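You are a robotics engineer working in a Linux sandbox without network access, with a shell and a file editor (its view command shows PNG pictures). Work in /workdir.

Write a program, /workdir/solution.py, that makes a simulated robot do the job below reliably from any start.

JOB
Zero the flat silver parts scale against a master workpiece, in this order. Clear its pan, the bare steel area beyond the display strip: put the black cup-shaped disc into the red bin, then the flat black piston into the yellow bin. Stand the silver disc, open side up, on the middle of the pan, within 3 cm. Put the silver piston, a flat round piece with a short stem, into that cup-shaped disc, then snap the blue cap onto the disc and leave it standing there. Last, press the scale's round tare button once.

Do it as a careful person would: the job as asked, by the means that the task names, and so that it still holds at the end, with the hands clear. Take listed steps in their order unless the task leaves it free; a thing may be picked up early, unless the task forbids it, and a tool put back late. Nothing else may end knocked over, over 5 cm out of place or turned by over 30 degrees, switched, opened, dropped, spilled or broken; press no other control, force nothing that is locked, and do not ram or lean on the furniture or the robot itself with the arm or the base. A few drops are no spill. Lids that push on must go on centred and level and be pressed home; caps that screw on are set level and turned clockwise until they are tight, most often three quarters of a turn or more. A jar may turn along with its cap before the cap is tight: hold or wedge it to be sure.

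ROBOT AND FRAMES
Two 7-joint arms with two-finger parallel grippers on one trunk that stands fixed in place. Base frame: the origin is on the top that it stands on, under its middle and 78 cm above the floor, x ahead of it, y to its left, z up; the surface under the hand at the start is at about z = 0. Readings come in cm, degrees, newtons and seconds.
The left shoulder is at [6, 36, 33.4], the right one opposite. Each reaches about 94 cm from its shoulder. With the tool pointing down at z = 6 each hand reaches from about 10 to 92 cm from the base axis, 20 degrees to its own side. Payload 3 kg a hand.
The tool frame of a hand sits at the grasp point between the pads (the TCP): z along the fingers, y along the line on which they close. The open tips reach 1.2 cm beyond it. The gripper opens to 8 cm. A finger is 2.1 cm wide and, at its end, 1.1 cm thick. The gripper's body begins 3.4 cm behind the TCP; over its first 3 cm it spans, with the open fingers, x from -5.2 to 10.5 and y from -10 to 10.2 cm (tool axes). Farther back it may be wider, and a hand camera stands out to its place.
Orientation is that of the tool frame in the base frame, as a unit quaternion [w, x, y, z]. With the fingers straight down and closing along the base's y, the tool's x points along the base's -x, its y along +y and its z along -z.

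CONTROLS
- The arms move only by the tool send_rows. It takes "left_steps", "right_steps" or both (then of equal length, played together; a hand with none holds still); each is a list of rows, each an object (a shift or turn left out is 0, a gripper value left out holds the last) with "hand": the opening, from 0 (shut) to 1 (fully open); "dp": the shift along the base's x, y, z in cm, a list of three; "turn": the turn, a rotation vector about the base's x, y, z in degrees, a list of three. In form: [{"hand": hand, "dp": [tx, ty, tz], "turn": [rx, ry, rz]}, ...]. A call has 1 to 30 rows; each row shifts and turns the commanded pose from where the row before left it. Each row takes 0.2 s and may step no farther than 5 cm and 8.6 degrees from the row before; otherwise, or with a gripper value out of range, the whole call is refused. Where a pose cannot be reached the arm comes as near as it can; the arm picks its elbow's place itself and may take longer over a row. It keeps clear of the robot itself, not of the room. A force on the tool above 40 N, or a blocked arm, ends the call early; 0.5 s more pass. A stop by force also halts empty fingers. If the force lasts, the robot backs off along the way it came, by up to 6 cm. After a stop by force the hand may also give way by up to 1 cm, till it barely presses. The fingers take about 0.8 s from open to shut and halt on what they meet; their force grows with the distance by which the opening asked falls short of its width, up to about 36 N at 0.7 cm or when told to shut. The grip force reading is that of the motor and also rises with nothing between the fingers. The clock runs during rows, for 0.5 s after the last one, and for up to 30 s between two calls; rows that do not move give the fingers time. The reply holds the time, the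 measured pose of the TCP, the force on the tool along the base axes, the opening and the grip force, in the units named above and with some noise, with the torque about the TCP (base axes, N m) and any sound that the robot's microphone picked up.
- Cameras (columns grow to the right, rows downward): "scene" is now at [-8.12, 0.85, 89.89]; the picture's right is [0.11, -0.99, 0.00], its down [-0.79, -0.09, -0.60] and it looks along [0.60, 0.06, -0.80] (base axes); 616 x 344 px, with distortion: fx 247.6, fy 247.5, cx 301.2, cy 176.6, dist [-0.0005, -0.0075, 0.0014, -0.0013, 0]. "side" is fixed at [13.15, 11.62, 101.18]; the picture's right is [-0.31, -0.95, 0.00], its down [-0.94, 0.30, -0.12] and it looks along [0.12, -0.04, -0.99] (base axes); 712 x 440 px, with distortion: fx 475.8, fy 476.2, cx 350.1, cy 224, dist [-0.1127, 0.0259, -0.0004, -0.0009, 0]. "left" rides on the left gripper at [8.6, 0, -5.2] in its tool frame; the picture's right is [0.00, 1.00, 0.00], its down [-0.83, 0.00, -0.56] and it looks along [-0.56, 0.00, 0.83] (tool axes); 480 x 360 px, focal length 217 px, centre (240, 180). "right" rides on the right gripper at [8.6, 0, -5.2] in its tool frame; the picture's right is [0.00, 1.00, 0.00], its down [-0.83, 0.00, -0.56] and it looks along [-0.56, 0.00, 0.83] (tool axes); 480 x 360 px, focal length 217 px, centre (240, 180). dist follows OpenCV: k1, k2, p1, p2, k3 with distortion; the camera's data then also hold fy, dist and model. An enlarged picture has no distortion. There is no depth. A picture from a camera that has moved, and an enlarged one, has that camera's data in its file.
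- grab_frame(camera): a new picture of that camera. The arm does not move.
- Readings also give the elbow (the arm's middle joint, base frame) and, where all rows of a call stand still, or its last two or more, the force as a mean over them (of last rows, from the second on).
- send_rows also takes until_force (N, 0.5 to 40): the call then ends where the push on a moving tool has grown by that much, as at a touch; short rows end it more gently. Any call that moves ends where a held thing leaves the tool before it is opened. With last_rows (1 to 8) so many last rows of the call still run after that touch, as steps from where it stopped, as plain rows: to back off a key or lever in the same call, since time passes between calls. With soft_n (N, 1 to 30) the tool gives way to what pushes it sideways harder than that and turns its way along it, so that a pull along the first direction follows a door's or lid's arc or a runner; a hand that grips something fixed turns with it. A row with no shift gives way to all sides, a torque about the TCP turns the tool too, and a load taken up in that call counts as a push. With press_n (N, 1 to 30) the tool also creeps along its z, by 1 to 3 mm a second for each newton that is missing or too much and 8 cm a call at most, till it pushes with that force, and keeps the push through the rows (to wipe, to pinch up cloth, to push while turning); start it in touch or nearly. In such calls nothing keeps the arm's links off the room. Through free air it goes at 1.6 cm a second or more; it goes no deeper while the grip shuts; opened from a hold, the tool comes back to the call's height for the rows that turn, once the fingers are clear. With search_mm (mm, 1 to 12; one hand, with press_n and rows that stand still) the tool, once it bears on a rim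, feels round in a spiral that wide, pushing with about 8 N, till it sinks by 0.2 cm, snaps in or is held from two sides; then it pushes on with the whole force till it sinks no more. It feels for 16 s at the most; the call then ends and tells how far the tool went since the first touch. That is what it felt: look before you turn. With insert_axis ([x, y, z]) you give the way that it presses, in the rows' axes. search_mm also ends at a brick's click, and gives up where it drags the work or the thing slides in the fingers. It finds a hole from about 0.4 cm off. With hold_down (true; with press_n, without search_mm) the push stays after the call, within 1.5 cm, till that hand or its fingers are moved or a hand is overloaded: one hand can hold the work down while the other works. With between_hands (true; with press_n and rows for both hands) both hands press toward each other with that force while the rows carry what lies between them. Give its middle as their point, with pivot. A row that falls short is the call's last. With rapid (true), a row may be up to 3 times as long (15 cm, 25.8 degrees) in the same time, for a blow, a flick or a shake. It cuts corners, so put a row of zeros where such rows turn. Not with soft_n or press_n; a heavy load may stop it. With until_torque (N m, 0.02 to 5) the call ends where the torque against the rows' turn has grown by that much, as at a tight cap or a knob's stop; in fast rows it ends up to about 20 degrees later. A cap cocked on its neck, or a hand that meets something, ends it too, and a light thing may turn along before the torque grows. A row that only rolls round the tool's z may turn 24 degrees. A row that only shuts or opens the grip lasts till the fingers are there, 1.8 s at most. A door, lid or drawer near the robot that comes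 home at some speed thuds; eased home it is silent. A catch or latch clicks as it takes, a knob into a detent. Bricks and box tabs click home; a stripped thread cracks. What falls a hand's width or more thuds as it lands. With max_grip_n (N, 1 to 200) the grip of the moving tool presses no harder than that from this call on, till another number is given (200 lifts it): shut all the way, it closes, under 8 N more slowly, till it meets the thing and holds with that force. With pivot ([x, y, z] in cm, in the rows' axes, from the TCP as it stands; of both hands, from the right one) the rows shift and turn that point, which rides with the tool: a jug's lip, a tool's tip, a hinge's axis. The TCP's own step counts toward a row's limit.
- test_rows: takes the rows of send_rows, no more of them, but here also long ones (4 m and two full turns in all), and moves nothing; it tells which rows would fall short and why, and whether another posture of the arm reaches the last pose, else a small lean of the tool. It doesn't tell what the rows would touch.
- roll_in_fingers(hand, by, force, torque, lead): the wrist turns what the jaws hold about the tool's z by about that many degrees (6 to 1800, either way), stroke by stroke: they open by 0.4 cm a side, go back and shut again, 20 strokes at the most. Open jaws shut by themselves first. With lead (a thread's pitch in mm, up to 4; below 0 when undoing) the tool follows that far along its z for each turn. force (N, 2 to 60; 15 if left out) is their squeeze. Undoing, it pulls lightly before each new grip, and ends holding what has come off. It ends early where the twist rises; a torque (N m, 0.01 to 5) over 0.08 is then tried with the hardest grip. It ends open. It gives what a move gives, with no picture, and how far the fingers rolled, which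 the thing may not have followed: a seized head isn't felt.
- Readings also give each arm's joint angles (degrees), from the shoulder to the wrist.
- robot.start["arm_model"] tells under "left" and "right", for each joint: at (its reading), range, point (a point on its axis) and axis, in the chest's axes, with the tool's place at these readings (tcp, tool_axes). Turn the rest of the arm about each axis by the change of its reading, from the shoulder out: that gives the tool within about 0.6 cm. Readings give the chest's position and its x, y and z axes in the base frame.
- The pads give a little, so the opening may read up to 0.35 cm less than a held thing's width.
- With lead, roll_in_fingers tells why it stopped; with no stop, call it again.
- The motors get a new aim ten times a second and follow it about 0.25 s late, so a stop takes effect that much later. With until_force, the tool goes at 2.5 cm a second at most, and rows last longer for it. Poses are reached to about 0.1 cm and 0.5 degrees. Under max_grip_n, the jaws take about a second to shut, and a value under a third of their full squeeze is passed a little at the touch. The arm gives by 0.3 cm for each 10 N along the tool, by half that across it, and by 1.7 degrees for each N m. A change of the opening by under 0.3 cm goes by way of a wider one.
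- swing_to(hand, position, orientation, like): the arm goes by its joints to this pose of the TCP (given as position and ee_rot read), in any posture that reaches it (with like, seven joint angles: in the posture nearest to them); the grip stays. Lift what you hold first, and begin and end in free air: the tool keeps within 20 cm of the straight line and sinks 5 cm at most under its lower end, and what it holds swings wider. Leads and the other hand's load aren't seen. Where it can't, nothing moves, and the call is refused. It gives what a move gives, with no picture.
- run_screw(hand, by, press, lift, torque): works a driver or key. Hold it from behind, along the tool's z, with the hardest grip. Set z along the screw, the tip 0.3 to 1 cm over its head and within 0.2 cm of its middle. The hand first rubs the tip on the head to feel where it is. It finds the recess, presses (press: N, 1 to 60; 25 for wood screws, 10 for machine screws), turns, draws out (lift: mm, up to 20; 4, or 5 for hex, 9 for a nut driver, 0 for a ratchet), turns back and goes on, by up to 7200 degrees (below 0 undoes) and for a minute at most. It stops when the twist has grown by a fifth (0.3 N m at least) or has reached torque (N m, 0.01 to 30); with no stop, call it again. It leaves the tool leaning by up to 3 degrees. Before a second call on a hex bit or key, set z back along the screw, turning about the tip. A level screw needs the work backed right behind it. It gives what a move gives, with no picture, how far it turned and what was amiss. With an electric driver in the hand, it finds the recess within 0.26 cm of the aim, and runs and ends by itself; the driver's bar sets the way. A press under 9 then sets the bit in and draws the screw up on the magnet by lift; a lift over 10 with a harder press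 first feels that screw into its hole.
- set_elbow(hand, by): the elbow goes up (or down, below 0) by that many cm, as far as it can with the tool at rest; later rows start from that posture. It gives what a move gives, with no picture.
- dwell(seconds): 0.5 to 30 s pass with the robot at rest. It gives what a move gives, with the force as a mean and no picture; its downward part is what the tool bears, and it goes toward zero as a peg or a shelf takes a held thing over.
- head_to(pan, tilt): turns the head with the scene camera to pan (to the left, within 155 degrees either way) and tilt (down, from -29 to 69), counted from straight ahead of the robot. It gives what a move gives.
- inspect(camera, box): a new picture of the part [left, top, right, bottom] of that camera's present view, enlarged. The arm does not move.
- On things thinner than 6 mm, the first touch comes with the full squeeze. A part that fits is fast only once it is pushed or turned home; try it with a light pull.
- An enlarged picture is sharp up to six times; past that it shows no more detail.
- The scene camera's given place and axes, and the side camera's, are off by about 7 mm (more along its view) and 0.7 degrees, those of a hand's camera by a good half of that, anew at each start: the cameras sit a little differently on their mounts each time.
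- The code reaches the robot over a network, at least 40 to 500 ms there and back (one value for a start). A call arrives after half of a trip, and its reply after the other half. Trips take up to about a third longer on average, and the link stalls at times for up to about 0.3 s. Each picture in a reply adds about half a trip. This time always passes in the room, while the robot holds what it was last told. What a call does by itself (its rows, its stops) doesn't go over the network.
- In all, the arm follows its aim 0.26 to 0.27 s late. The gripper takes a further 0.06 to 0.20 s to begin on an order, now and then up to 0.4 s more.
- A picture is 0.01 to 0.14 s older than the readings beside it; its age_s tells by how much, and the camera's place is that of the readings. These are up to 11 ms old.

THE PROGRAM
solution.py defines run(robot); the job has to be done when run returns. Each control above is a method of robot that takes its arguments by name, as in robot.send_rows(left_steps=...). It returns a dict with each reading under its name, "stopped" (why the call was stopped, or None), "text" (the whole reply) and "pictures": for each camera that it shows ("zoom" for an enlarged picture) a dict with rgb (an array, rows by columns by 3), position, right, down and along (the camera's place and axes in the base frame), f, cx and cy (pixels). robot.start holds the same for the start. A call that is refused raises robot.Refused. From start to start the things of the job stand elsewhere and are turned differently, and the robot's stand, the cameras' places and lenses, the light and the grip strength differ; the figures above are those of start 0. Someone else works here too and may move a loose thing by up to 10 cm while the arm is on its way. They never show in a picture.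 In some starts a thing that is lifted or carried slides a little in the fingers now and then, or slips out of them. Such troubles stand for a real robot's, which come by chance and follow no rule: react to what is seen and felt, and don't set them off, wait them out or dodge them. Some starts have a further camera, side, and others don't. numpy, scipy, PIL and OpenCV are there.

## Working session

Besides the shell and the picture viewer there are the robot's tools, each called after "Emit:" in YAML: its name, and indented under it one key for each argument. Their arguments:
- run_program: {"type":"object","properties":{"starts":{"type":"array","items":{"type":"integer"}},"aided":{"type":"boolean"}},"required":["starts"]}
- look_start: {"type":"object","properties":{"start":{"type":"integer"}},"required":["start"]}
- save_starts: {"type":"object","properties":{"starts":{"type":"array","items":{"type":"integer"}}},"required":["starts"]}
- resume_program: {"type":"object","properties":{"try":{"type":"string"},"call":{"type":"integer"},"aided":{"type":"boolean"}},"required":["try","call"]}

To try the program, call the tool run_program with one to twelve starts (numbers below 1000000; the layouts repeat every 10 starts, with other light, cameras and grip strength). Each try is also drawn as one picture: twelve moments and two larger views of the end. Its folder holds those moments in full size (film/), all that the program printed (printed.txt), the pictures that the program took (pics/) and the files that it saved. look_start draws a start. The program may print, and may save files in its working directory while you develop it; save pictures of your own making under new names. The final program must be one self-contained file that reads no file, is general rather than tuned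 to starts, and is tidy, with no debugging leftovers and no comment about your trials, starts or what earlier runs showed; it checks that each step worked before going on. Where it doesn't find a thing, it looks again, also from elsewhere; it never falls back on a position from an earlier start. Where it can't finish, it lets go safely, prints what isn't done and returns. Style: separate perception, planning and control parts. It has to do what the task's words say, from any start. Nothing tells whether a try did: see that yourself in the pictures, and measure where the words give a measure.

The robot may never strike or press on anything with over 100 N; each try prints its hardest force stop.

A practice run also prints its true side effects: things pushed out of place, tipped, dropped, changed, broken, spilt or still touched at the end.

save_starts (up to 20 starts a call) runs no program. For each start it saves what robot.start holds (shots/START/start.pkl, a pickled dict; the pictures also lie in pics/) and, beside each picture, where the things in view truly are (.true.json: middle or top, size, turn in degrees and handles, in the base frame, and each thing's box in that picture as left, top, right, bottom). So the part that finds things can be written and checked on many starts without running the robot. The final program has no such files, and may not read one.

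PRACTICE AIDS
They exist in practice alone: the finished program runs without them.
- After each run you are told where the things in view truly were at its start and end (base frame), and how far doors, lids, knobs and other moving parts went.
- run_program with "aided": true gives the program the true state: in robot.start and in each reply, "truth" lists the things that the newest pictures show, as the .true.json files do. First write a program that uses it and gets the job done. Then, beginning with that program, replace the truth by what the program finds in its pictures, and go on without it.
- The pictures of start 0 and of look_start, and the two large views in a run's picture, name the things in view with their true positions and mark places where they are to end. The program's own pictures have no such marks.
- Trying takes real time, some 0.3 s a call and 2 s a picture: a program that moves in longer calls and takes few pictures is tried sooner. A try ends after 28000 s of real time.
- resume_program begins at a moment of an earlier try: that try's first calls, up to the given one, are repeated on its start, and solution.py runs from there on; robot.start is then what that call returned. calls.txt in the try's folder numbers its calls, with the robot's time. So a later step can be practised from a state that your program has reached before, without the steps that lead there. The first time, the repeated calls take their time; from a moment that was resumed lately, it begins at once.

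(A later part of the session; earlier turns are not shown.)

Emit:
run_program:
  starts: [63,64,65,66,67,68,69,70,71,72,73,74]

```text
start 63: the program ran to its end; ended at 408 s after 198 calls; force stops 0; side effects: none; picture: runs/032_start63/film.png
truly, at the start (base frame, cm): disc middle [25.1, 2.6, 2.9], turned -81.0 degrees; rejects bin middle [26.4, 27.0, 2.5], turned -171.0 degrees; piston middle [23.5, 10.1, 2.6], turned 99.0 degrees; pistons bin middle [40.6, -28.5, 2.5], turned 78.0 degrees; disc middle [17.5, 17.0, 1.3], turned 0.0 degrees; parts scale pan top [20.8, 6.1, 1.8], turned -90.0 degrees; piston middle [36.9, 4.2, 0.8], turned -70.0 degrees; parts scale tare button middle [12.8, 0.9, 1.9], slid to -0.0 (shut 0.0, open 0.2); disc middle [46.4, 16.1, 16.1], turned 0.0 degrees; emergency stop middle [39.0, 44.9, 8.1], slid to 0.0 (shut 0.0, open 0.8); pallet plate middle [49.5, 9.8, 13.0], turned 0.0 degrees; conveyor stop button middle [33.2, 44.9, 6.0], slid to -0.0 (shut 0.0, open 0.4); conveyor start button middle [33.2, 48.8, 6.0], slid to -0.0 (shut 0.0, open 0.4); belt speed dial middle [34.1, 53.5, 6.4], turned to 0.0 degrees (shut -45.0, open 45.0); main switch middle [39.6, 60.3, 6.4], turned to 90.0 degrees (shut 0.0, open 90.0); destination switch middle [34.3, 60.3, 6.4], turned to -45.0 degrees (shut -45.0, open 45.0)
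truly, at the end (base frame, cm): disc middle [26.6, 27.3, 1.4], turned -61.0 degrees; rejects bin middle [26.4, 27.0, 2.5], turned -171.0 degrees; piston middle [40.7, -28.9, 1.1], turned 50.0 degrees; pistons bin middle [40.6, -28.5, 2.5], turned 78.0 degrees; disc middle [21.1, 6.0, 3.1], turned 0.0 degrees; parts scale pan top [20.8, 6.1, 1.8], turned -90.0 degrees; piston middle [21.1, 6.1, 3.1], turned -60.0 degrees; parts scale tare button middle [12.8, 0.9, 1.9], slid to -0.0 (shut 0.0, open 0.2); pallet gate middle [37.1, 70.0, 13.5], slid to 0.0 (shut 0.0, open 2.4); destination switch middle [34.3, 60.3, 6.4], turned to -45.0 degrees (shut -45.0, open 45.0); belt speed dial middle [34.1, 53.5, 6.4], turned to 0.0 degrees (shut -45.0, open 45.0); main switch middle [39.6, 60.3, 6.4], turned to 90.0 degrees (shut 0.0, open 90.0); emergency stop middle [39.0, 44.9, 8.1], slid to 0.0 (shut 0.0, open 0.8); conveyor start button middle [33.2, 48.8, 6.0], slid to -0.0 (shut 0.0, open 0.4); conveyor stop button middle [33.2, 44.9, 6.0], slid to -0.0 (shut 0.0, open 0.4); press lever middle [33.5, 95.5, 32.0], turned to -0.0 degrees (shut 0.0, open 90.0)
truly, parts that move: parts scale tare button slides from 0 (shut) to 2 (open) mm: -0 at the start, -0 to -0 on the way, -0 at the end; emergency stop slides from 0 (shut) to 8 (open) mm: 0 at the start, 0 to 0 on the way, 0 at the end; conveyor stop button slides from 0 (shut) to 4 (open) mm: -0 at the start, -0 to -0 on the way, -0 at the end; conveyor start button slides from 0 (shut) to 4 (open) mm: -0 at the start, -0 to -0 on the way, -0 at the end; belt speed dial turns from -45 (shut) to 45 (open) degrees: 0 at the start, 0 to 0 on the way, 0 at the end; main switch turns from 0 (shut) to 90 (open) degrees: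 90 at the start, 90 to 90 on the way, 90 at the end; destination switch turns from -45 (shut) to 45 (open) degrees: -45 at the start, -45 to -45 on the way, -45 at the end; pallet gate slides from 0 (shut) to 24 (open) mm: 0 at the start, 0 to 0 on the way, 0 at the end
Done.

start 64: the program ran to its end; ended at 496 s after 195 calls; force stops 0; side effects: none; picture: runs/032_start64/film.png
truly, at the start (base frame, cm): disc middle [21.8, 0.5, 2.9], turned -160.0 degrees; rejects bin middle [32.3, 23.0, 2.5], turned -165.0 degrees; piston middle [18.1, 7.2, 2.6], turned 32.0 degrees; pistons bin middle [38.4, -29.0, 2.5], turned -23.0 degrees; disc middle [16.5, 18.2, 1.3], turned -55.0 degrees; parts scale pan top [23.3, 5.5, 1.8], turned -90.0 degrees; piston middle [35.9, 7.1, 0.8], turned -166.0 degrees; parts scale tare button middle [15.3, 0.3, 1.9], slid to -0.0 (shut 0.0, open 0.2); emergency stop middle [39.0, 39.9, 8.1], slid to 0.0 (shut 0.0, open 0.8); pallet plate middle [49.5, 4.8, 13.0], turned 0.0 degrees; conveyor stop button middle [33.2, 39.9, 6.0], slid to -0.0 (shut 0.0, open 0.4); conveyor start button middle [33.2, 43.8, 6.0], slid to -0.0 (shut 0.0, open 0.4); belt speed dial middle [34.1, 48.5, 6.4], turned to 0.0 degrees (shut -45.0, open 45.0); disc middle [46.4, 11.1, 16.1], turned 0.0 degrees; main switch middle [39.6, 55.3, 6.4], turned to 90.0 degrees (shut 0.0, open 90.0); destination switch middle [34.3, 55.3, 6.4], turned to -45.0 degrees (shut -45.0, open 45.0)
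truly, at the end (base frame, cm): disc middle [32.3, 22.9, 1.4], turned -145.0 degrees; rejects bin middle [32.3, 23.0, 2.5], turned -165.0 degrees; piston middle [38.7, -29.1, 1.1], turned 21.0 degrees; pistons bin middle [38.4, -29.0, 2.5], turned -23.0 degrees; disc middle [23.3, 5.4, 3.1], turned -50.0 degrees; parts scale pan top [23.3, 5.5, 1.8], turned -90.0 degrees; piston middle [23.3, 5.4, 3.1], turned -135.0 degrees; parts scale tare button middle [15.3, 0.3, 1.9], slid to -0.0 (shut 0.0, open 0.2); pallet gate middle [37.1, 65.0, 13.5], slid to 0.0 (shut 0.0, open 2.4); destination switch middle [34.3, 55.3, 6.4], turned to -45.0 degrees (shut -45.0, open 45.0); main switch middle [39.6, 55.3, 6.4], turned to 90.0 degrees (shut 0.0, open 90.0); belt speed dial middle [34.1, 48.5, 6.4], turned to 0.0 degrees (shut -45.0, open 45.0); emergency stop middle [39.0, 39.9, 8.1], slid to 0.0 (shut 0.0, open 0.8); conveyor start button middle [33.2, 43.8, 6.0], slid to -0.0 (shut 0.0, open 0.4); conveyor stop button middle [33.2, 39.9, 6.0], slid to -0.0 (shut 0.0, open 0.4); disc tray middle [16.5, 55.0, 0.8], turned 0.0 degrees
truly, parts that move: parts scale tare button slides from 0 (shut) to 2 (open) mm: -0 at the start, -0 to -0 on the way, -0 at the end; emergency stop slides from 0 (shut) to 8 (open) mm: 0 at the start, 0 to 0 on the way, 0 at the end; conveyor stop button slides from 0 (shut) to 4 (open) mm: -0 at the start, -0 to -0 on the way, -0 at the end; conveyor start button slides from 0 (shut) to 4 (open) mm: -0 at the start, -0 to -0 on the way, -0 at the end; belt speed dial turns from -45 (shut) to 45 (open) degrees: 0 at the start, 0 to 0 on the way, 0 at the end; main switch turns from 0 (shut) to 90 (open) degrees: 90 at the start, 90 to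 90 on the way, 90 at the end; destination switch turns from -45 (shut) to 45 (open) degrees: -45 at the start, -45 to -45 on the way, -45 at the end; pallet gate slides from 0 (shut) to 24 (open) mm: 0 at the start, 0 to 0 on the way, 0 at the end
Setback: the black disc was no longer under the fingers.
Done.

start 65: the program ran to its end; ended at 477 s after 207 calls; force stops 0; side effects: none; picture: runs/032_start65/film.png
truly, at the start (base frame, cm): disc middle [31.8, -8.2, 2.9], turned 38.0 degrees; rejects bin middle [29.0, 24.2, 2.5], turned -152.0 degrees; piston middle [26.2, 0.4, 2.6], turned -75.0 degrees; pistons bin middle [37.3, -34.8, 2.5], turned -7.0 degrees; disc middle [13.9, 10.1, 1.3], turned 53.0 degrees; parts scale pan top [28.3, -2.8, 1.8], turned -90.0 degrees; piston middle [39.3, 8.5, 0.8], turned 19.0 degrees; parts scale tare button middle [20.3, -8.0, 1.9], slid to -0.0 (shut 0.0, open 0.2); disc middle [51.4, 11.1, 16.1], turned 0.0 degrees; pallet plate middle [54.5, 4.8, 13.0], turned 0.0 degrees; emergency stop middle [44.0, 39.9, 8.1], slid to 0.0 (shut 0.0, open 0.8); cap middle [37.0, -14.9, 0.4], turned 0.0 degrees; conveyor stop button middle [38.2, 39.9, 6.0], slid to -0.0 (shut 0.0, open 0.4); conveyor start button middle [38.2, 43.8, 6.0], slid to -0.0 (shut 0.0, open 0.4); belt speed dial middle [39.1, 48.5, 6.4], turned to 0.0 degrees (shut -45.0, open 45.0)
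truly, at the end (base frame, cm): disc middle [29.1, 24.6, 1.4], turned 108.0 degrees; rejects bin middle [29.0, 24.2, 2.5], turned -152.0 degrees; piston middle [37.0, -34.4, 1.1], turned -85.0 degrees; pistons bin middle [37.3, -34.8, 2.5], turned -7.0 degrees; disc middle [28.8, -3.4, 3.1], turned 51.0 degrees; parts scale pan top [28.3, -2.8, 1.8], turned -90.0 degrees; piston middle [28.7, -3.4, 3.1], turned 21.0 degrees; parts scale tare button middle [20.3, -8.0, 1.9], slid to -0.0 (shut 0.0, open 0.2); pallet gate middle [42.1, 65.0, 13.5], slid to 0.0 (shut 0.0, open 2.4); press lever middle [38.5, 90.5, 32.0], turned to -0.0 degrees (shut 0.0, open 90.0); destination switch middle [39.3, 55.3, 6.4], turned to -45.0 degrees (shut -45.0, open 45.0); belt speed dial middle [39.1, 48.5, 6.4], turned to 0.0 degrees (shut -45.0, open 45.0); main switch middle [44.6, 55.3, 6.4], turned to 90.0 degrees (shut 0.0, open 90.0); conveyor start button middle [38.2, 43.8, 6.0], slid to -0.0 (shut 0.0, open 0.4); emergency stop middle [44.0, 39.9, 8.1], slid to 0.0 (shut 0.0, open 0.8); conveyor stop button middle [38.2, 39.9, 6.0], slid to -0.0 (shut 0.0, open 0.4)
truly, parts that move: parts scale tare button slides from 0 (shut) to 2 (open) mm: -0 at the start, -0 to -0 on the way, -0 at the end; emergency stop slides from 0 (shut) to 8 (open) mm: 0 at the start, 0 to 0 on the way, 0 at the end; conveyor stop button slides from 0 (shut) to 4 (open) mm: -0 at the start, -0 to -0 on the way, -0 at the end; conveyor start button slides from 0 (shut) to 4 (open) mm: -0 at the start, -0 to -0 on the way, -0 at the end; belt speed dial turns from -45 (shut) to 45 (open) degrees: 0 at the start, 0 to 0 on the way, 0 at the end; pallet gate slides from 0 (shut) to 24 (open) mm: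 0 at the start, 0 to 0 on the way, 0 at the end; destination switch turns from -45 (shut) to 45 (open) degrees: -45 at the start, -45 to -45 on the way, -45 at the end; main switch turns from 0 (shut) to 90 (open) degrees: 90 at the start, 90 to 90 on the way, 90 at the end
Done.

start 66: the program ran to its end; ended at 786 s after 407 calls; force stops 0; side effects: none; picture: runs/032_start66/film.png
truly, at the start (base frame, cm): disc middle [26.9, 1.2, 2.9], turned -35.0 degrees; rejects bin middle [38.2, 29.2, 2.5], turned -23.0 degrees; piston middle [35.4, 6.0, 2.6], turned 106.0 degrees; pistons bin middle [41.5, -18.4, 2.5], turned 107.0 degrees; disc middle [19.7, 17.7, 1.3], turned -88.0 degrees; parts scale pan top [31.8, 6.1, 1.8], turned -90.0 degrees; piston middle [40.5, 10.0, 0.8], turned 0.0 degrees; parts scale tare button middle [23.8, 0.9, 1.9], slid to -0.0 (shut 0.0, open 0.2); disc middle [46.4, 16.1, 16.1], turned 0.0 degrees; emergency stop middle [39.0, 44.9, 8.1], slid to 0.0 (shut 0.0, open 0.8); pallet plate middle [49.5, 9.8, 13.0], turned 0.0 degrees; conveyor stop button middle [33.2, 44.9, 6.0], slid to -0.0 (shut 0.0, open 0.4); conveyor start button middle [33.2, 48.8, 6.0], slid to -0.0 (shut 0.0, open 0.4); belt speed dial middle [34.1, 53.5, 6.4], turned to 0.0 degrees (shut -45.0, open 45.0); main switch middle [39.6, 60.3, 6.4], turned to 90.0 degrees (shut 0.0, open 90.0); destination switch middle [34.3, 60.3, 6.4], turned to -45.0 degrees (shut -45.0, open 45.0)
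truly, at the end (base frame, cm): disc middle [38.3, 29.2, 1.4], turned -86.0 degrees; rejects bin middle [38.2, 29.2, 2.5], turned -23.0 degrees; piston middle [42.0, -18.3, 1.1], turned 107.0 degrees; pistons bin middle [41.5, -18.4, 2.5], turned 107.0 degrees; disc middle [32.0, 5.9, 3.1], turned -78.0 degrees; parts scale pan top [31.8, 6.1, 1.8], turned -90.0 degrees; piston middle [32.0, 5.9, 3.1], turned -2.0 degrees; parts scale tare button middle [23.7, 0.9, 1.9], slid to -0.0 (shut 0.0, open 0.2); pallet gate middle [37.1, 70.0, 13.5], slid to 0.0 (shut 0.0, open 2.4); destination switch middle [34.3, 60.3, 6.4], turned to -45.0 degrees (shut -45.0, open 45.0); belt speed dial middle [34.1, 53.5, 6.4], turned to 0.0 degrees (shut -45.0, open 45.0); main switch middle [39.6, 60.3, 6.4], turned to 90.0 degrees (shut 0.0, open 90.0); emergency stop middle [39.0, 44.9, 8.1], slid to 0.0 (shut 0.0, open 0.8); conveyor start button middle [33.2, 48.8, 6.0], slid to -0.0 (shut 0.0, open 0.4); conveyor stop button middle [33.2, 44.9, 6.0], slid to -0.0 (shut 0.0, open 0.4); press lever middle [33.5, 95.5, 32.0], turned to -0.0 degrees (shut 0.0, open 90.0)
truly, parts that move: parts scale tare button slides from 0 (shut) to 2 (open) mm: -0 at the start, -0 to -0 on the way, -0 at the end; emergency stop slides from 0 (shut) to 8 (open) mm: 0 at the start, 0 to 0 on the way, 0 at the end; conveyor stop button slides from 0 (shut) to 4 (open) mm: -0 at the start, -0 to -0 on the way, -0 at the end; conveyor start button slides from 0 (shut) to 4 (open) mm: -0 at the start, -0 to -0 on the way, -0 at the end; belt speed dial turns from -45 (shut) to 45 (open) degrees: 0 at the start, 0 to 0 on the way, 0 at the end; main switch turns from 0 (shut) to 90 (open) degrees: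 90 at the start, 90 to 90 on the way, 90 at the end; destination switch turns from -45 (shut) to 45 (open) degrees: -45 at the start, -45 to -45 on the way, -45 at the end; pallet gate slides from 0 (shut) to 24 (open) mm: 0 at the start, 0 to 0 on the way, 0 at the end
Setback: cannot find the black disc.
Setback: cannot find the black disc.
Setback: cannot find the black disc.
Done.

start 67: the program ran to its end; ended at 384 s after 174 calls; force stops 0; side effects: none; picture: runs/032_start67/film.png
truly, at the start (base frame, cm): disc middle [40.8, 1.3, 2.9], turned -11.0 degrees; rejects bin middle [38.3, 28.0, 2.5], turned 21.0 degrees; piston middle [37.0, 6.8, 2.6], turned -168.0 degrees; pistons bin middle [47.9, -24.4, 2.5], turned 166.0 degrees; disc middle [34.9, 14.4, 1.3], turned 76.0 degrees; parts scale pan top [36.7, 1.1, 1.8], turned -90.0 degrees; piston middle [47.3, 9.6, 0.8], turned 2.0 degrees; parts scale tare button middle [28.7, -4.1, 1.9], slid to -0.0 (shut 0.0, open 0.2); disc middle [56.4, 11.1, 16.1], turned 0.0 degrees; emergency stop middle [49.0, 39.9, 8.1], slid to 0.0 (shut 0.0, open 0.8); pallet plate middle [59.5, 4.8, 13.0], turned 0.0 degrees; conveyor stop button middle [43.2, 39.9, 6.0], slid to -0.0 (shut 0.0, open 0.4); conveyor start button middle [43.2, 43.8, 6.0], slid to -0.0 (shut 0.0, open 0.4); cap middle [45.4, -11.0, 0.4], turned 0.0 degrees; belt speed dial middle [44.1, 48.5, 6.4], turned to 0.0 degrees (shut -45.0, open 45.0); main switch middle [49.6, 55.3, 6.4], turned to 90.0 degrees (shut 0.0, open 90.0)
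truly, at the end (base frame, cm): disc middle [38.5, 27.8, 1.4], turned 10.0 degrees; rejects bin middle [38.3, 28.0, 2.5], turned 21.0 degrees; piston middle [47.9, -23.9, 1.1], turned -170.0 degrees; pistons bin middle [47.9, -24.4, 2.5], turned 166.0 degrees; disc middle [37.0, 1.4, 3.1], turned 77.0 degrees; parts scale pan top [36.7, 1.1, 1.8], turned -90.0 degrees; piston middle [37.0, 1.4, 3.1], turned 2.0 degrees; parts scale tare button middle [28.7, -4.1, 1.9], slid to -0.0 (shut 0.0, open 0.2); pallet gate middle [47.1, 65.0, 13.5], slid to 0.0 (shut 0.0, open 2.4); press lever middle [43.5, 90.5, 32.0], turned to -0.0 degrees (shut 0.0, open 90.0); destination switch middle [44.3, 55.3, 6.4], turned to -45.0 degrees (shut -45.0, open 45.0); belt speed dial middle [44.1, 48.5, 6.4], turned to 0.0 degrees (shut -45.0, open 45.0); main switch middle [49.6, 55.3, 6.4], turned to 90.0 degrees (shut 0.0, open 90.0); conveyor start button middle [43.2, 43.8, 6.0], slid to -0.0 (shut 0.0, open 0.4); emergency stop middle [49.0, 39.9, 8.1], slid to 0.0 (shut 0.0, open 0.8); conveyor stop button middle [43.2, 39.9, 6.0], slid to -0.0 (shut 0.0, open 0.4)
truly, parts that move: parts scale tare button slides from 0 (shut) to 2 (open) mm: -0 at the start, -0 to -0 on the way, -0 at the end; emergency stop slides from 0 (shut) to 8 (open) mm: 0 at the start, 0 to 0 on the way, 0 at the end; conveyor stop button slides from 0 (shut) to 4 (open) mm: -0 at the start, -0 to -0 on the way, -0 at the end; conveyor start button slides from 0 (shut) to 4 (open) mm: -0 at the start, -0 to -0 on the way, -0 at the end; belt speed dial turns from -45 (shut) to 45 (open) degrees: 0 at the start, 0 to 0 on the way, 0 at the end; main switch turns from 0 (shut) to 90 (open) degrees: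 90 at the start, 90 to 90 on the way, 90 at the end; destination switch turns from -45 (shut) to 45 (open) degrees: -45 at the start, -45 to -45 on the way, -45 at the end; pallet gate slides from 0 (shut) to 24 (open) mm: 0 at the start, 0 to 0 on the way, 0 at the end
Done.

start 68: the program ran to its end; ended at 550 s after 243 calls; force stops 0; side effects: none; picture: runs/032_start68/film.png
truly, at the start (base frame, cm): disc middle [22.1, -13.1, 2.9], turned 97.0 degrees; rejects bin middle [23.7, 18.7, 2.5], turned -157.0 degrees; piston middle [23.3, -4.4, 2.6], turned 0.0 degrees; pistons bin middle [27.2, -35.9, 2.5], turned -140.0 degrees; disc middle [14.9, 6.4, 1.3], turned 97.0 degrees; parts scale pan top [23.3, -7.9, 1.8], turned -90.0 degrees; piston middle [39.8, 0.6, 0.8], turned 28.0 degrees; parts scale tare button middle [15.3, -13.1, 1.9], slid to -0.0 (shut 0.0, open 0.2); disc middle [46.4, 11.1, 16.1], turned 0.0 degrees; pallet plate middle [49.5, 4.8, 13.0], turned 0.0 degrees; cap middle [32.0, -20.0, 0.4], turned 0.0 degrees; emergency stop middle [39.0, 39.9, 8.1], slid to 0.0 (shut 0.0, open 0.8)
truly, at the end (base frame, cm): disc middle [24.2, 18.9, 1.4], turned 147.0 degrees; rejects bin middle [23.7, 18.7, 2.5], turned -157.0 degrees; piston middle [28.8, -34.0, 1.1], turned -2.0 degrees; pistons bin middle [27.2, -35.9, 2.5], turned -140.0 degrees; disc middle [23.5, -7.1, 3.1], turned 90.0 degrees; parts scale pan top [23.3, -7.9, 1.8], turned -90.0 degrees; piston middle [23.5, -7.1, 3.1], turned 28.0 degrees; parts scale tare button middle [15.3, -13.1, 1.9], slid to -0.0 (shut 0.0, open 0.2); pallet gate middle [37.1, 65.0, 13.5], slid to 0.0 (shut 0.0, open 2.4); destination switch middle [34.3, 55.3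, 6.4], turned to -45.0 degrees (shut -45.0, open 45.0); main switch middle [39.6, 55.3, 6.4], turned to 90.0 degrees (shut 0.0, open 90.0); belt speed dial middle [34.1, 48.5, 6.4], turned to 0.0 degrees (shut -45.0, open 45.0); emergency stop middle [39.0, 39.9, 8.1], slid to 0.0 (shut 0.0, open 0.8); conveyor start button middle [33.2, 43.8, 6.0], slid to -0.0 (shut 0.0, open 0.4); conveyor stop button middle [33.2, 39.9, 6.0], slid to -0.0 (shut 0.0, open 0.4)
truly, parts that move: parts scale tare button slides from 0 (shut) to 2 (open) mm: -0 at the start, -0 to -0 on the way, -0 at the end; emergency stop slides from 0 (shut) to 8 (open) mm: 0 at the start, 0 to 0 on the way, 0 at the end; pallet gate slides from 0 (shut) to 24 (open) mm: 0 at the start, 0 to 0 on the way, 0 at the end; destination switch turns from -45 (shut) to 45 (open) degrees: -45 at the start, -45 to -45 on the way, -45 at the end; main switch turns from 0 (shut) to 90 (open) degrees: 90 at the start, 90 to 90 on the way, 90 at the end; belt speed dial turns from -45 (shut) to 45 (open) degrees: 0 at the start, 0 to 0 on the way, 0 at the end; conveyor start button slides from 0 (shut) to 4 (open) mm: -0 at the start, -0 to -0 on the way, -0 at the end; conveyor stop button slides from 0 (shut) to 4 (open) mm: -0 at the start, -0 to -0 on the way, -0 at the end
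Setback: the black piston was no longer under the fingers.
Done.

start 69: the program ran to its end; ended at 638 s after 263 calls; force stops 0; side effects: none; picture: runs/032_start69/film.png
truly, at the start (base frame, cm): disc middle [30.7, -10.6, 2.9], turned 72.0 degrees; rejects bin middle [32.4, 23.5, 2.5], turned 101.0 degrees; piston middle [29.7, -3.0, 2.6], turned 47.0 degrees; pistons bin middle [37.8, -38.9, 2.5], turned -180.0 degrees; disc middle [29.2, 9.7, 1.3], turned -141.0 degrees; parts scale pan top [28.3, -7.9, 1.8], turned -90.0 degrees; piston middle [44.6, 0.3, 0.8], turned -21.0 degrees; parts scale tare button middle [20.3, -13.1, 1.9], slid to -0.0 (shut 0.0, open 0.2); disc middle [51.4, 6.1, 16.1], turned 0.0 degrees; pallet plate middle [54.5, -0.2, 13.0], turned 0.0 degrees; emergency stop middle [44.0, 34.9, 8.1], slid to 0.0 (shut 0.0, open 0.8); cap middle [37.0, -19.9, 0.4], turned 0.0 degrees; conveyor stop button middle [38.2, 34.9, 6.0], slid to -0.0 (shut 0.0, open 0.4); conveyor start button middle [38.2, 38.8, 6.0], slid to -0.0 (shut 0.0, open 0.4); belt speed dial middle [39.1, 43.5, 6.4], turned to 0.0 degrees (shut -45.0, open 45.0); parts scale middle [26.5, -7.9, 0.9], turned -90.0 degrees
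truly, at the end (base frame, cm): disc middle [32.6, 23.0, 1.4], turned 52.0 degrees; rejects bin middle [32.4, 23.5, 2.5], turned 101.0 degrees; piston middle [39.8, -38.4, 1.1], turned -25.0 degrees; pistons bin middle [37.8, -38.9, 2.5], turned -179.0 degrees; disc middle [29.1, -7.7, 3.1], turned -78.0 degrees; parts scale pan top [28.3, -7.9, 1.8], turned -90.0 degrees; piston middle [29.1, -7.7, 3.1], turned -62.0 degrees; parts scale tare button middle [20.3, -13.1, 1.9], slid to -0.0 (shut 0.0, open 0.2); pallet gate middle [42.1, 60.0, 13.5], slid to 0.0 (shut 0.0, open 2.4); press lever middle [38.5, 85.5, 32.0], turned to -0.0 degrees (shut 0.0, open 90.0); destination switch middle [39.3, 50.3, 6.4], turned to -45.0 degrees (shut -45.0, open 45.0); main switch middle [44.6, 50.3, 6.4], turned to 90.0 degrees (shut 0.0, open 90.0); belt speed dial middle [39.1, 43.5, 6.4], turned to 0.0 degrees (shut -45.0, open 45.0); press ram middle [35.0, 90.0, 19.5], slid to 0.0 (shut 0.0, open 6.6); conveyor start button middle [38.2, 38.8, 6.0], slid to -0.0 (shut 0.0, open 0.4); emergency stop middle [44.0, 34.9, 8.1], slid to 0.0 (shut 0.0, open 0.8)
truly, parts that move: parts scale tare button slides from 0 (shut) to 2 (open) mm: -0 at the start, -0 to -0 on the way, -0 at the end; emergency stop slides from 0 (shut) to 8 (open) mm: 0 at the start, 0 to 0 on the way, 0 at the end; conveyor stop button slides from 0 (shut) to 4 (open) mm: -0 at the start, -0 to -0 on the way, -0 at the end; conveyor start button slides from 0 (shut) to 4 (open) mm: -0 at the start, -0 to -0 on the way, -0 at the end; belt speed dial turns from -45 (shut) to 45 (open) degrees: 0 at the start, 0 to 0 on the way, 0 at the end; pallet gate slides from 0 (shut) to 24 (open) mm: 0 at the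 start, 0 to 0 on the way, 0 at the end; press lever turns from 0 (shut) to 90 (open) degrees: -0 at the start, -0 to -0 on the way, -0 at the end; destination switch turns from -45 (shut) to 45 (open) degrees: -45 at the start, -45 to -45 on the way, -45 at the end
Setback: the silver disc was not where it had been seen.
Setback: the silver disc slipped out of the fingers.
Setback: the blue cap slipped out of the fingers.
Done.

start 70: the program ran to its end; ended at 415 s after 174 calls; force stops 0; side effects: none; picture: runs/032_start70/film.png
truly, at the start (base frame, cm): disc middle [30.8, 6.7, 2.9], turned -151.0 degrees; rejects bin middle [39.5, 31.0, 2.5], turned -84.0 degrees; piston middle [36.3, 13.3, 2.6], turned -117.0 degrees; pistons bin middle [49.5, -13.6, 2.5], turned 88.0 degrees; disc middle [25.3, 22.3, 1.3], turned 169.0 degrees; parts scale pan top [33.3, 10.2, 1.8], turned -90.0 degrees; piston middle [48.0, 10.4, 0.8], turned -123.0 degrees; parts scale tare button middle [25.3, 5.0, 1.9], slid to -0.0 (shut 0.0, open 0.2); emergency stop middle [49.0, 44.9, 8.1], slid to 0.0 (shut 0.0, open 0.8); conveyor stop button middle [43.2, 44.9, 6.0], slid to -0.0 (shut 0.0, open 0.4); conveyor start button middle [43.2, 48.8, 6.0], slid to -0.0 (shut 0.0, open 0.4); belt speed dial middle [44.1, 53.5, 6.4], turned to 0.0 degrees (shut -45.0, open 45.0); pallet plate middle [59.5, 9.8, 13.0], turned 0.0 degrees; main switch middle [49.6, 60.3, 6.4], turned to 90.0 degrees (shut 0.0, open 90.0); destination switch middle [44.3, 60.3, 6.4], turned to -45.0 degrees (shut -45.0, open 45.0); disc middle [56.4, 16.1, 16.1], turned 0.0 degrees
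truly, at the end (base frame, cm): disc middle [38.8, 30.8, 1.4], turned 179.0 degrees; rejects bin middle [39.5, 31.0, 2.5], turned -84.0 degrees; piston middle [48.9, -14.1, 1.1], turned -146.0 degrees; pistons bin middle [49.5, -13.6, 2.5], turned 88.0 degrees; disc middle [33.7, 10.5, 3.1], turned 175.0 degrees; parts scale pan top [33.3, 10.2, 1.8], turned -90.0 degrees; piston middle [33.6, 10.4, 3.1], turned -123.0 degrees; parts scale tare button middle [25.3, 5.0, 1.9], slid to -0.0 (shut 0.0, open 0.2); pallet gate middle [47.1, 70.0, 13.5], slid to 0.0 (shut 0.0, open 2.4); belt speed dial middle [44.1, 53.5, 6.4], turned to 0.0 degrees (shut -45.0, open 45.0); destination switch middle [44.3, 60.3, 6.4], turned to -45.0 degrees (shut -45.0, open 45.0); conveyor start button middle [43.2, 48.8, 6.0], slid to -0.0 (shut 0.0, open 0.4); main switch middle [49.6, 60.3, 6.4], turned to 90.0 degrees (shut 0.0, open 90.0); emergency stop middle [49.0, 44.9, 8.1], slid to 0.0 (shut 0.0, open 0.8); conveyor stop button middle [43.2, 44.9, 6.0], slid to -0.0 (shut 0.0, open 0.4); press lever middle [43.5, 95.5, 32.0], turned to -0.0 degrees (shut 0.0, open 90.0)
truly, parts that move: parts scale tare button slides from 0 (shut) to 2 (open) mm: -0 at the start, -0 to -0 on the way, -0 at the end; emergency stop slides from 0 (shut) to 8 (open) mm: 0 at the start, 0 to 0 on the way, 0 at the end; conveyor stop button slides from 0 (shut) to 4 (open) mm: -0 at the start, -0 to -0 on the way, -0 at the end; conveyor start button slides from 0 (shut) to 4 (open) mm: -0 at the start, -0 to -0 on the way, -0 at the end; belt speed dial turns from -45 (shut) to 45 (open) degrees: 0 at the start, 0 to 0 on the way, 0 at the end; main switch turns from 0 (shut) to 90 (open) degrees: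 90 at the start, 90 to 90 on the way, 90 at the end; destination switch turns from -45 (shut) to 45 (open) degrees: -45 at the start, -45 to -45 on the way, -45 at the end; pallet gate slides from 0 (shut) to 24 (open) mm: 0 at the start, 0 to 0 on the way, 0 at the end
Done.

start 71: the program ran to its end; ended at 551 s after 255 calls; force stops 0; side effects: none; picture: runs/032_start71/film.png
truly, at the start (base frame, cm): disc middle [26.0, -6.3, 2.9], turned 133.0 degrees; rejects bin middle [30.3, 30.7, 2.5], turned 11.0 degrees; piston middle [30.8, 4.4, 2.6], turned 67.0 degrees; pistons bin middle [35.9, -24.0, 2.5], turned -4.0 degrees; disc middle [24.5, 16.5, 1.3], turned -167.0 degrees; parts scale pan top [28.3, -0.5, 1.8], turned -90.0 degrees; piston middle [39.4, 4.1, 0.8], turned -43.0 degrees; parts scale tare button middle [20.3, -5.7, 1.9], slid to -0.0 (shut 0.0, open 0.2); disc middle [51.4, 16.1, 16.1], turned 0.0 degrees; pallet plate middle [54.5, 9.8, 13.0], turned 0.0 degrees; emergency stop middle [44.0, 44.9, 8.1], slid to 0.0 (shut 0.0, open 0.8); conveyor stop button middle [38.2, 44.9, 6.0], slid to -0.0 (shut 0.0, open 0.4); conveyor start button middle [38.2, 48.8, 6.0], slid to -0.0 (shut 0.0, open 0.4); belt speed dial middle [39.1, 53.5, 6.4], turned to 0.0 degrees (shut -45.0, open 45.0); cap middle [37.0, -12.5, 0.4], turned 0.0 degrees; main switch middle [44.6, 60.3, 6.4], turned to 90.0 degrees (shut 0.0, open 90.0)
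truly, at the end (base frame, cm): disc middle [30.4, 30.7, 1.4], turned 174.0 degrees; rejects bin middle [30.3, 30.7, 2.5], turned 12.0 degrees; piston middle [36.2, -23.7, 1.1], turned 47.0 degrees; pistons bin middle [35.9, -24.0, 2.5], turned -4.0 degrees; disc middle [28.6, -0.6, 3.1], turned -162.0 degrees; parts scale pan top [28.3, -0.5, 1.8], turned -90.0 degrees; piston middle [28.6, -0.6, 3.1], turned -42.0 degrees; parts scale tare button middle [20.3, -5.7, 1.9], slid to -0.0 (shut 0.0, open 0.2); pallet gate middle [42.1, 70.0, 13.5], slid to 0.0 (shut 0.0, open 2.4); belt speed dial middle [39.1, 53.5, 6.4], turned to 0.0 degrees (shut -45.0, open 45.0); destination switch middle [39.3, 60.3, 6.4], turned to -45.0 degrees (shut -45.0, open 45.0); conveyor start button middle [38.2, 48.8, 6.0], slid to -0.0 (shut 0.0, open 0.4); main switch middle [44.6, 60.3, 6.4], turned to 90.0 degrees (shut 0.0, open 90.0); emergency stop middle [44.0, 44.9, 8.1], slid to 0.0 (shut 0.0, open 0.8); conveyor stop button middle [38.2, 44.9, 6.0], slid to -0.0 (shut 0.0, open 0.4); disc tray middle [21.5, 60.0, 0.8], turned 0.0 degrees
truly, parts that move: parts scale tare button slides from 0 (shut) to 2 (open) mm: -0 at the start, -0 to -0 on the way, -0 at the end; emergency stop slides from 0 (shut) to 8 (open) mm: 0 at the start, 0 to 0 on the way, 0 at the end; conveyor stop button slides from 0 (shut) to 4 (open) mm: -0 at the start, -0 to -0 on the way, -0 at the end; conveyor start button slides from 0 (shut) to 4 (open) mm: -0 at the start, -0 to -0 on the way, -0 at the end; belt speed dial turns from -45 (shut) to 45 (open) degrees: 0 at the start, 0 to 0 on the way, 0 at the end; main switch turns from 0 (shut) to 90 (open) degrees: 90 at the start, 90 to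 90 on the way, 90 at the end; pallet gate slides from 0 (shut) to 24 (open) mm: 0 at the start, 0 to 0 on the way, 0 at the end; destination switch turns from -45 (shut) to 45 (open) degrees: -45 at the start, -45 to -45 on the way, -45 at the end
Setback: the silver disc was not where it had been seen.
Setback: the silver piston was no longer under the fingers.
Done.

start 72: the program ran to its end; ended at 486 s after 213 calls; force stops 1, the hardest at 40 N; side effects: none; picture: runs/032_start72/film.png
truly, at the start (base frame, cm): disc middle [26.4, -9.1, 2.9], turned 82.0 degrees; rejects bin middle [28.5, 18.9, 2.5], turned -75.0 degrees; piston middle [24.3, -2.6, 2.6], turned -93.0 degrees; pistons bin middle [39.5, -29.2, 2.5], turned 172.0 degrees; disc middle [15.5, 9.5, 1.3], turned 166.0 degrees; parts scale pan top [23.3, -4.8, 1.8], turned -90.0 degrees; piston middle [35.5, -1.4, 0.8], turned -10.0 degrees; parts scale tare button middle [15.3, -10.0, 1.9], slid to -0.0 (shut 0.0, open 0.2); disc middle [46.4, 11.1, 16.1], turned 0.0 degrees; pallet plate middle [49.5, 4.8, 13.0], turned 0.0 degrees; emergency stop middle [39.0, 39.9, 8.1], slid to 0.0 (shut 0.0, open 0.8); cap middle [32.0, -16.8, 0.4], turned 0.0 degrees; conveyor stop button middle [33.2, 39.9, 6.0], slid to -0.0 (shut 0.0, open 0.4); conveyor start button middle [33.2, 43.8, 6.0], slid to -0.0 (shut 0.0, open 0.4)
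truly, at the end (base frame, cm): disc middle [28.1, 19.5, 1.4], turned 62.0 degrees; rejects bin middle [28.5, 18.9, 2.5], turned -75.0 degrees; piston middle [39.5, -29.5, 1.1], turned -93.0 degrees; pistons bin middle [39.5, -29.2, 2.5], turned 172.0 degrees; disc middle [24.7, -4.2, 3.1], turned 168.0 degrees; parts scale pan top [23.8, -4.6, 1.8], turned -90.0 degrees; piston middle [24.7, -4.2, 3.1], turned 29.0 degrees; parts scale tare button middle [15.7, -9.8, 1.9], slid to -0.0 (shut 0.0, open 0.2); pallet gate middle [37.1, 65.0, 13.5], slid to 0.0 (shut 0.0, open 2.4); destination switch middle [34.3, 55.3, 6.4], turned to -45.0 degrees (shut -45.0, open 45.0); main switch middle [39.6, 55.3, 6.4], turned to 90.0 degrees (shut 0.0, open 90.0); belt speed dial middle [34.1, 48.5, 6.4], turned to 0.0 degrees (shut -45.0, open 45.0); emergency stop middle [39.0, 39.9, 8.1], slid to 0.0 (shut 0.0, open 0.8); conveyor start button middle [33.2, 43.8, 6.0], slid to -0.0 (shut 0.0, open 0.4); conveyor stop button middle [33.2, 39.9, 6.0], slid to -0.0 (shut 0.0, open 0.4); disc tray middle [16.5, 55.0, 0.8], turned 0.0 degrees
truly, parts that move: parts scale tare button slides from 0 (shut) to 2 (open) mm: -0 at the start, -0 to 0.7 on the way, -0 at the end; emergency stop slides from 0 (shut) to 8 (open) mm: 0 at the start, 0 to 0 on the way, 0 at the end; conveyor stop button slides from 0 (shut) to 4 (open) mm: -0 at the start, -0 to -0 on the way, -0 at the end; conveyor start button slides from 0 (shut) to 4 (open) mm: -0 at the start, -0 to -0 on the way, -0 at the end; pallet gate slides from 0 (shut) to 24 (open) mm: 0 at the start, 0 to 0 on the way, 0 at the end; destination switch turns from -45 (shut) to 45 (open) degrees: -45 at the start, -45 to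 -45 on the way, -45 at the end; main switch turns from 0 (shut) to 90 (open) degrees: 90 at the start, 90 to 90 on the way, 90 at the end; belt speed dial turns from -45 (shut) to 45 (open) degrees: 0 at the start, 0 to 0 on the way, 0 at the end
Done.

start 73: the program ran to its end; ended at 399 s after 173 calls; force stops 0; side effects: none; picture: runs/032_start73/film.png
truly, at the start (base frame, cm): disc middle [25.1, 2.6, 2.9], turned -81.0 degrees; rejects bin middle [26.4, 27.0, 2.5], turned -171.0 degrees; piston middle [23.5, 10.1, 2.6], turned 99.0 degrees; pistons bin middle [40.6, -28.5, 2.5], turned 78.0 degrees; disc middle [17.5, 17.0, 1.3], turned 0.0 degrees; parts scale pan top [20.8, 6.1, 1.8], turned -90.0 degrees; piston middle [36.9, 4.2, 0.8], turned -70.0 degrees; parts scale tare button middle [12.8, 0.9, 1.9], slid to -0.0 (shut 0.0, open 0.2); emergency stop middle [39.0, 44.9, 8.1], slid to 0.0 (shut 0.0, open 0.8); pallet plate middle [49.5, 9.8, 13.0], turned 0.0 degrees; conveyor stop button middle [33.2, 44.9, 6.0], slid to -0.0 (shut 0.0, open 0.4); conveyor start button middle [33.2, 48.8, 6.0], slid to -0.0 (shut 0.0, open 0.4); disc middle [46.4, 16.1, 16.1], turned 0.0 degrees; belt speed dial middle [34.1, 53.5, 6.4], turned to 0.0 degrees (shut -45.0, open 45.0); main switch middle [39.6, 60.3, 6.4], turned to 90.0 degrees (shut 0.0, open 90.0); destination switch middle [34.3, 60.3, 6.4], turned to -45.0 degrees (shut -45.0, open 45.0)
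truly, at the end (base frame, cm): disc middle [26.8, 27.1, 1.4], turned -41.0 degrees; rejects bin middle [26.4, 27.0, 2.5], turned -171.0 degrees; piston middle [40.7, -28.4, 1.1], turned 50.0 degrees; pistons bin middle [40.6, -28.5, 2.5], turned 77.0 degrees; disc middle [21.6, 6.3, 3.1], turned -1.0 degrees; parts scale pan top [20.8, 6.1, 1.8], turned -90.0 degrees; piston middle [21.6, 6.3, 3.1], turned -65.0 degrees; parts scale tare button middle [12.8, 0.9, 1.9], slid to -0.0 (shut 0.0, open 0.2); pallet gate middle [37.1, 70.0, 13.5], slid to 0.0 (shut 0.0, open 2.4); destination switch middle [34.3, 60.3, 6.4], turned to -45.0 degrees (shut -45.0, open 45.0); belt speed dial middle [34.1, 53.5, 6.4], turned to 0.0 degrees (shut -45.0, open 45.0); main switch middle [39.6, 60.3, 6.4], turned to 90.0 degrees (shut 0.0, open 90.0); emergency stop middle [39.0, 44.9, 8.1], slid to 0.0 (shut 0.0, open 0.8); conveyor start button middle [33.2, 48.8, 6.0], slid to -0.0 (shut 0.0, open 0.4); conveyor stop button middle [33.2, 44.9, 6.0], slid to -0.0 (shut 0.0, open 0.4); press lever middle [33.5, 95.5, 32.0], turned to -0.0 degrees (shut 0.0, open 90.0)
truly, parts that move: parts scale tare button slides from 0 (shut) to 2 (open) mm: -0 at the start, -0 to -0 on the way, -0 at the end; emergency stop slides from 0 (shut) to 8 (open) mm: 0 at the start, 0 to 0 on the way, 0 at the end; conveyor stop button slides from 0 (shut) to 4 (open) mm: -0 at the start, -0 to -0 on the way, -0 at the end; conveyor start button slides from 0 (shut) to 4 (open) mm: -0 at the start, -0 to -0 on the way, -0 at the end; belt speed dial turns from -45 (shut) to 45 (open) degrees: 0 at the start, 0 to 0 on the way, 0 at the end; main switch turns from 0 (shut) to 90 (open) degrees: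 90 at the start, 90 to 90 on the way, 90 at the end; destination switch turns from -45 (shut) to 45 (open) degrees: -45 at the start, -45 to -45 on the way, -45 at the end; pallet gate slides from 0 (shut) to 24 (open) mm: 0 at the start, 0 to 0 on the way, 0 at the end
Done.

start 74: the program ran to its end; ended at 397 s after 173 calls; force stops 0; side effects: none; picture: runs/032_start74/film.png
truly, at the start (base frame, cm): disc middle [21.8, 0.5, 2.9], turned -160.0 degrees; rejects bin middle [32.3, 23.0, 2.5], turned -165.0 degrees; piston middle [18.1, 7.2, 2.6], turned 32.0 degrees; pistons bin middle [38.4, -29.0, 2.5], turned -23.0 degrees; disc middle [16.5, 18.2, 1.3], turned -55.0 degrees; parts scale pan top [23.3, 5.5, 1.8], turned -90.0 degrees; piston middle [35.9, 7.1, 0.8], turned -166.0 degrees; parts scale tare button middle [15.3, 0.3, 1.9], slid to -0.0 (shut 0.0, open 0.2); emergency stop middle [39.0, 39.9, 8.1], slid to 0.0 (shut 0.0, open 0.8); pallet plate middle [49.5, 4.8, 13.0], turned 0.0 degrees; main switch middle [39.6, 55.3, 6.4], turned to 90.0 degrees (shut 0.0, open 90.0); belt speed dial middle [34.1, 48.5, 6.4], turned to 0.0 degrees (shut -45.0, open 45.0); conveyor start button middle [33.2, 43.8, 6.0], slid to -0.0 (shut 0.0, open 0.4); conveyor stop button middle [33.2, 39.9, 6.0], slid to -0.0 (shut 0.0, open 0.4); pallet gate middle [37.1, 65.0, 13.5], slid to 0.0 (shut 0.0, open 2.4); destination switch middle [34.3, 55.3, 6.4], turned to -45.0 degrees (shut -45.0, open 45.0)
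truly, at the end (base frame, cm): disc middle [32.3, 22.9, 1.4], turned -150.0 degrees; rejects bin middle [32.3, 23.0, 2.5], turned -165.0 degrees; piston middle [38.1, -29.5, 1.1], turned 0.0 degrees; pistons bin middle [38.4, -29.0, 2.5], turned -23.0 degrees; disc middle [23.4, 5.3, 3.1], turned -58.0 degrees; parts scale pan top [23.3, 5.5, 1.8], turned -90.0 degrees; piston middle [23.4, 5.3, 3.1], turned -131.0 degrees; parts scale tare button middle [15.3, 0.3, 1.9], slid to -0.0 (shut 0.0, open 0.2); pallet gate middle [37.1, 65.0, 13.5], slid to 0.0 (shut 0.0, open 2.4); press lever middle [33.5, 90.5, 32.0], turned to -0.0 degrees (shut 0.0, open 90.0); destination switch middle [34.3, 55.3, 6.4], turned to -45.0 degrees (shut -45.0, open 45.0); main switch middle [39.6, 55.3, 6.4], turned to 90.0 degrees (shut 0.0, open 90.0); belt speed dial middle [34.1, 48.5, 6.4], turned to 0.0 degrees (shut -45.0, open 45.0); emergency stop middle [39.0, 39.9, 8.1], slid to 0.0 (shut 0.0, open 0.8); conveyor start button middle [33.2, 43.8, 6.0], slid to -0.0 (shut 0.0, open 0.4); conveyor stop button middle [33.2, 39.9, 6.0], slid to -0.0 (shut 0.0, open 0.4)
truly, parts that move: parts scale tare button slides from 0 (shut) to 2 (open) mm: -0 at the start, -0 to -0 on the way, -0 at the end; emergency stop slides from 0 (shut) to 8 (open) mm: 0 at the start, 0 to 0 on the way, 0 at the end; main switch turns from 0 (shut) to 90 (open) degrees: 90 at the start, 90 to 90 on the way, 90 at the end; belt speed dial turns from -45 (shut) to 45 (open) degrees: 0 at the start, 0 to 0 on the way, 0 at the end; conveyor start button slides from 0 (shut) to 4 (open) mm: -0 at the start, -0 to -0 on the way, -0 at the end; conveyor stop button slides from 0 (shut) to 4 (open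) mm: -0 at the start, -0 to -0 on the way, -0 at the end; pallet gate slides from 0 (shut) to 24 (open) mm: 0 at the start, 0 to 0 on the way, 0 at the end; destination switch turns from -45 (shut) to 45 (open) degrees: -45 at the start, -45 to -45 on the way, -45 at the end
Done.
```

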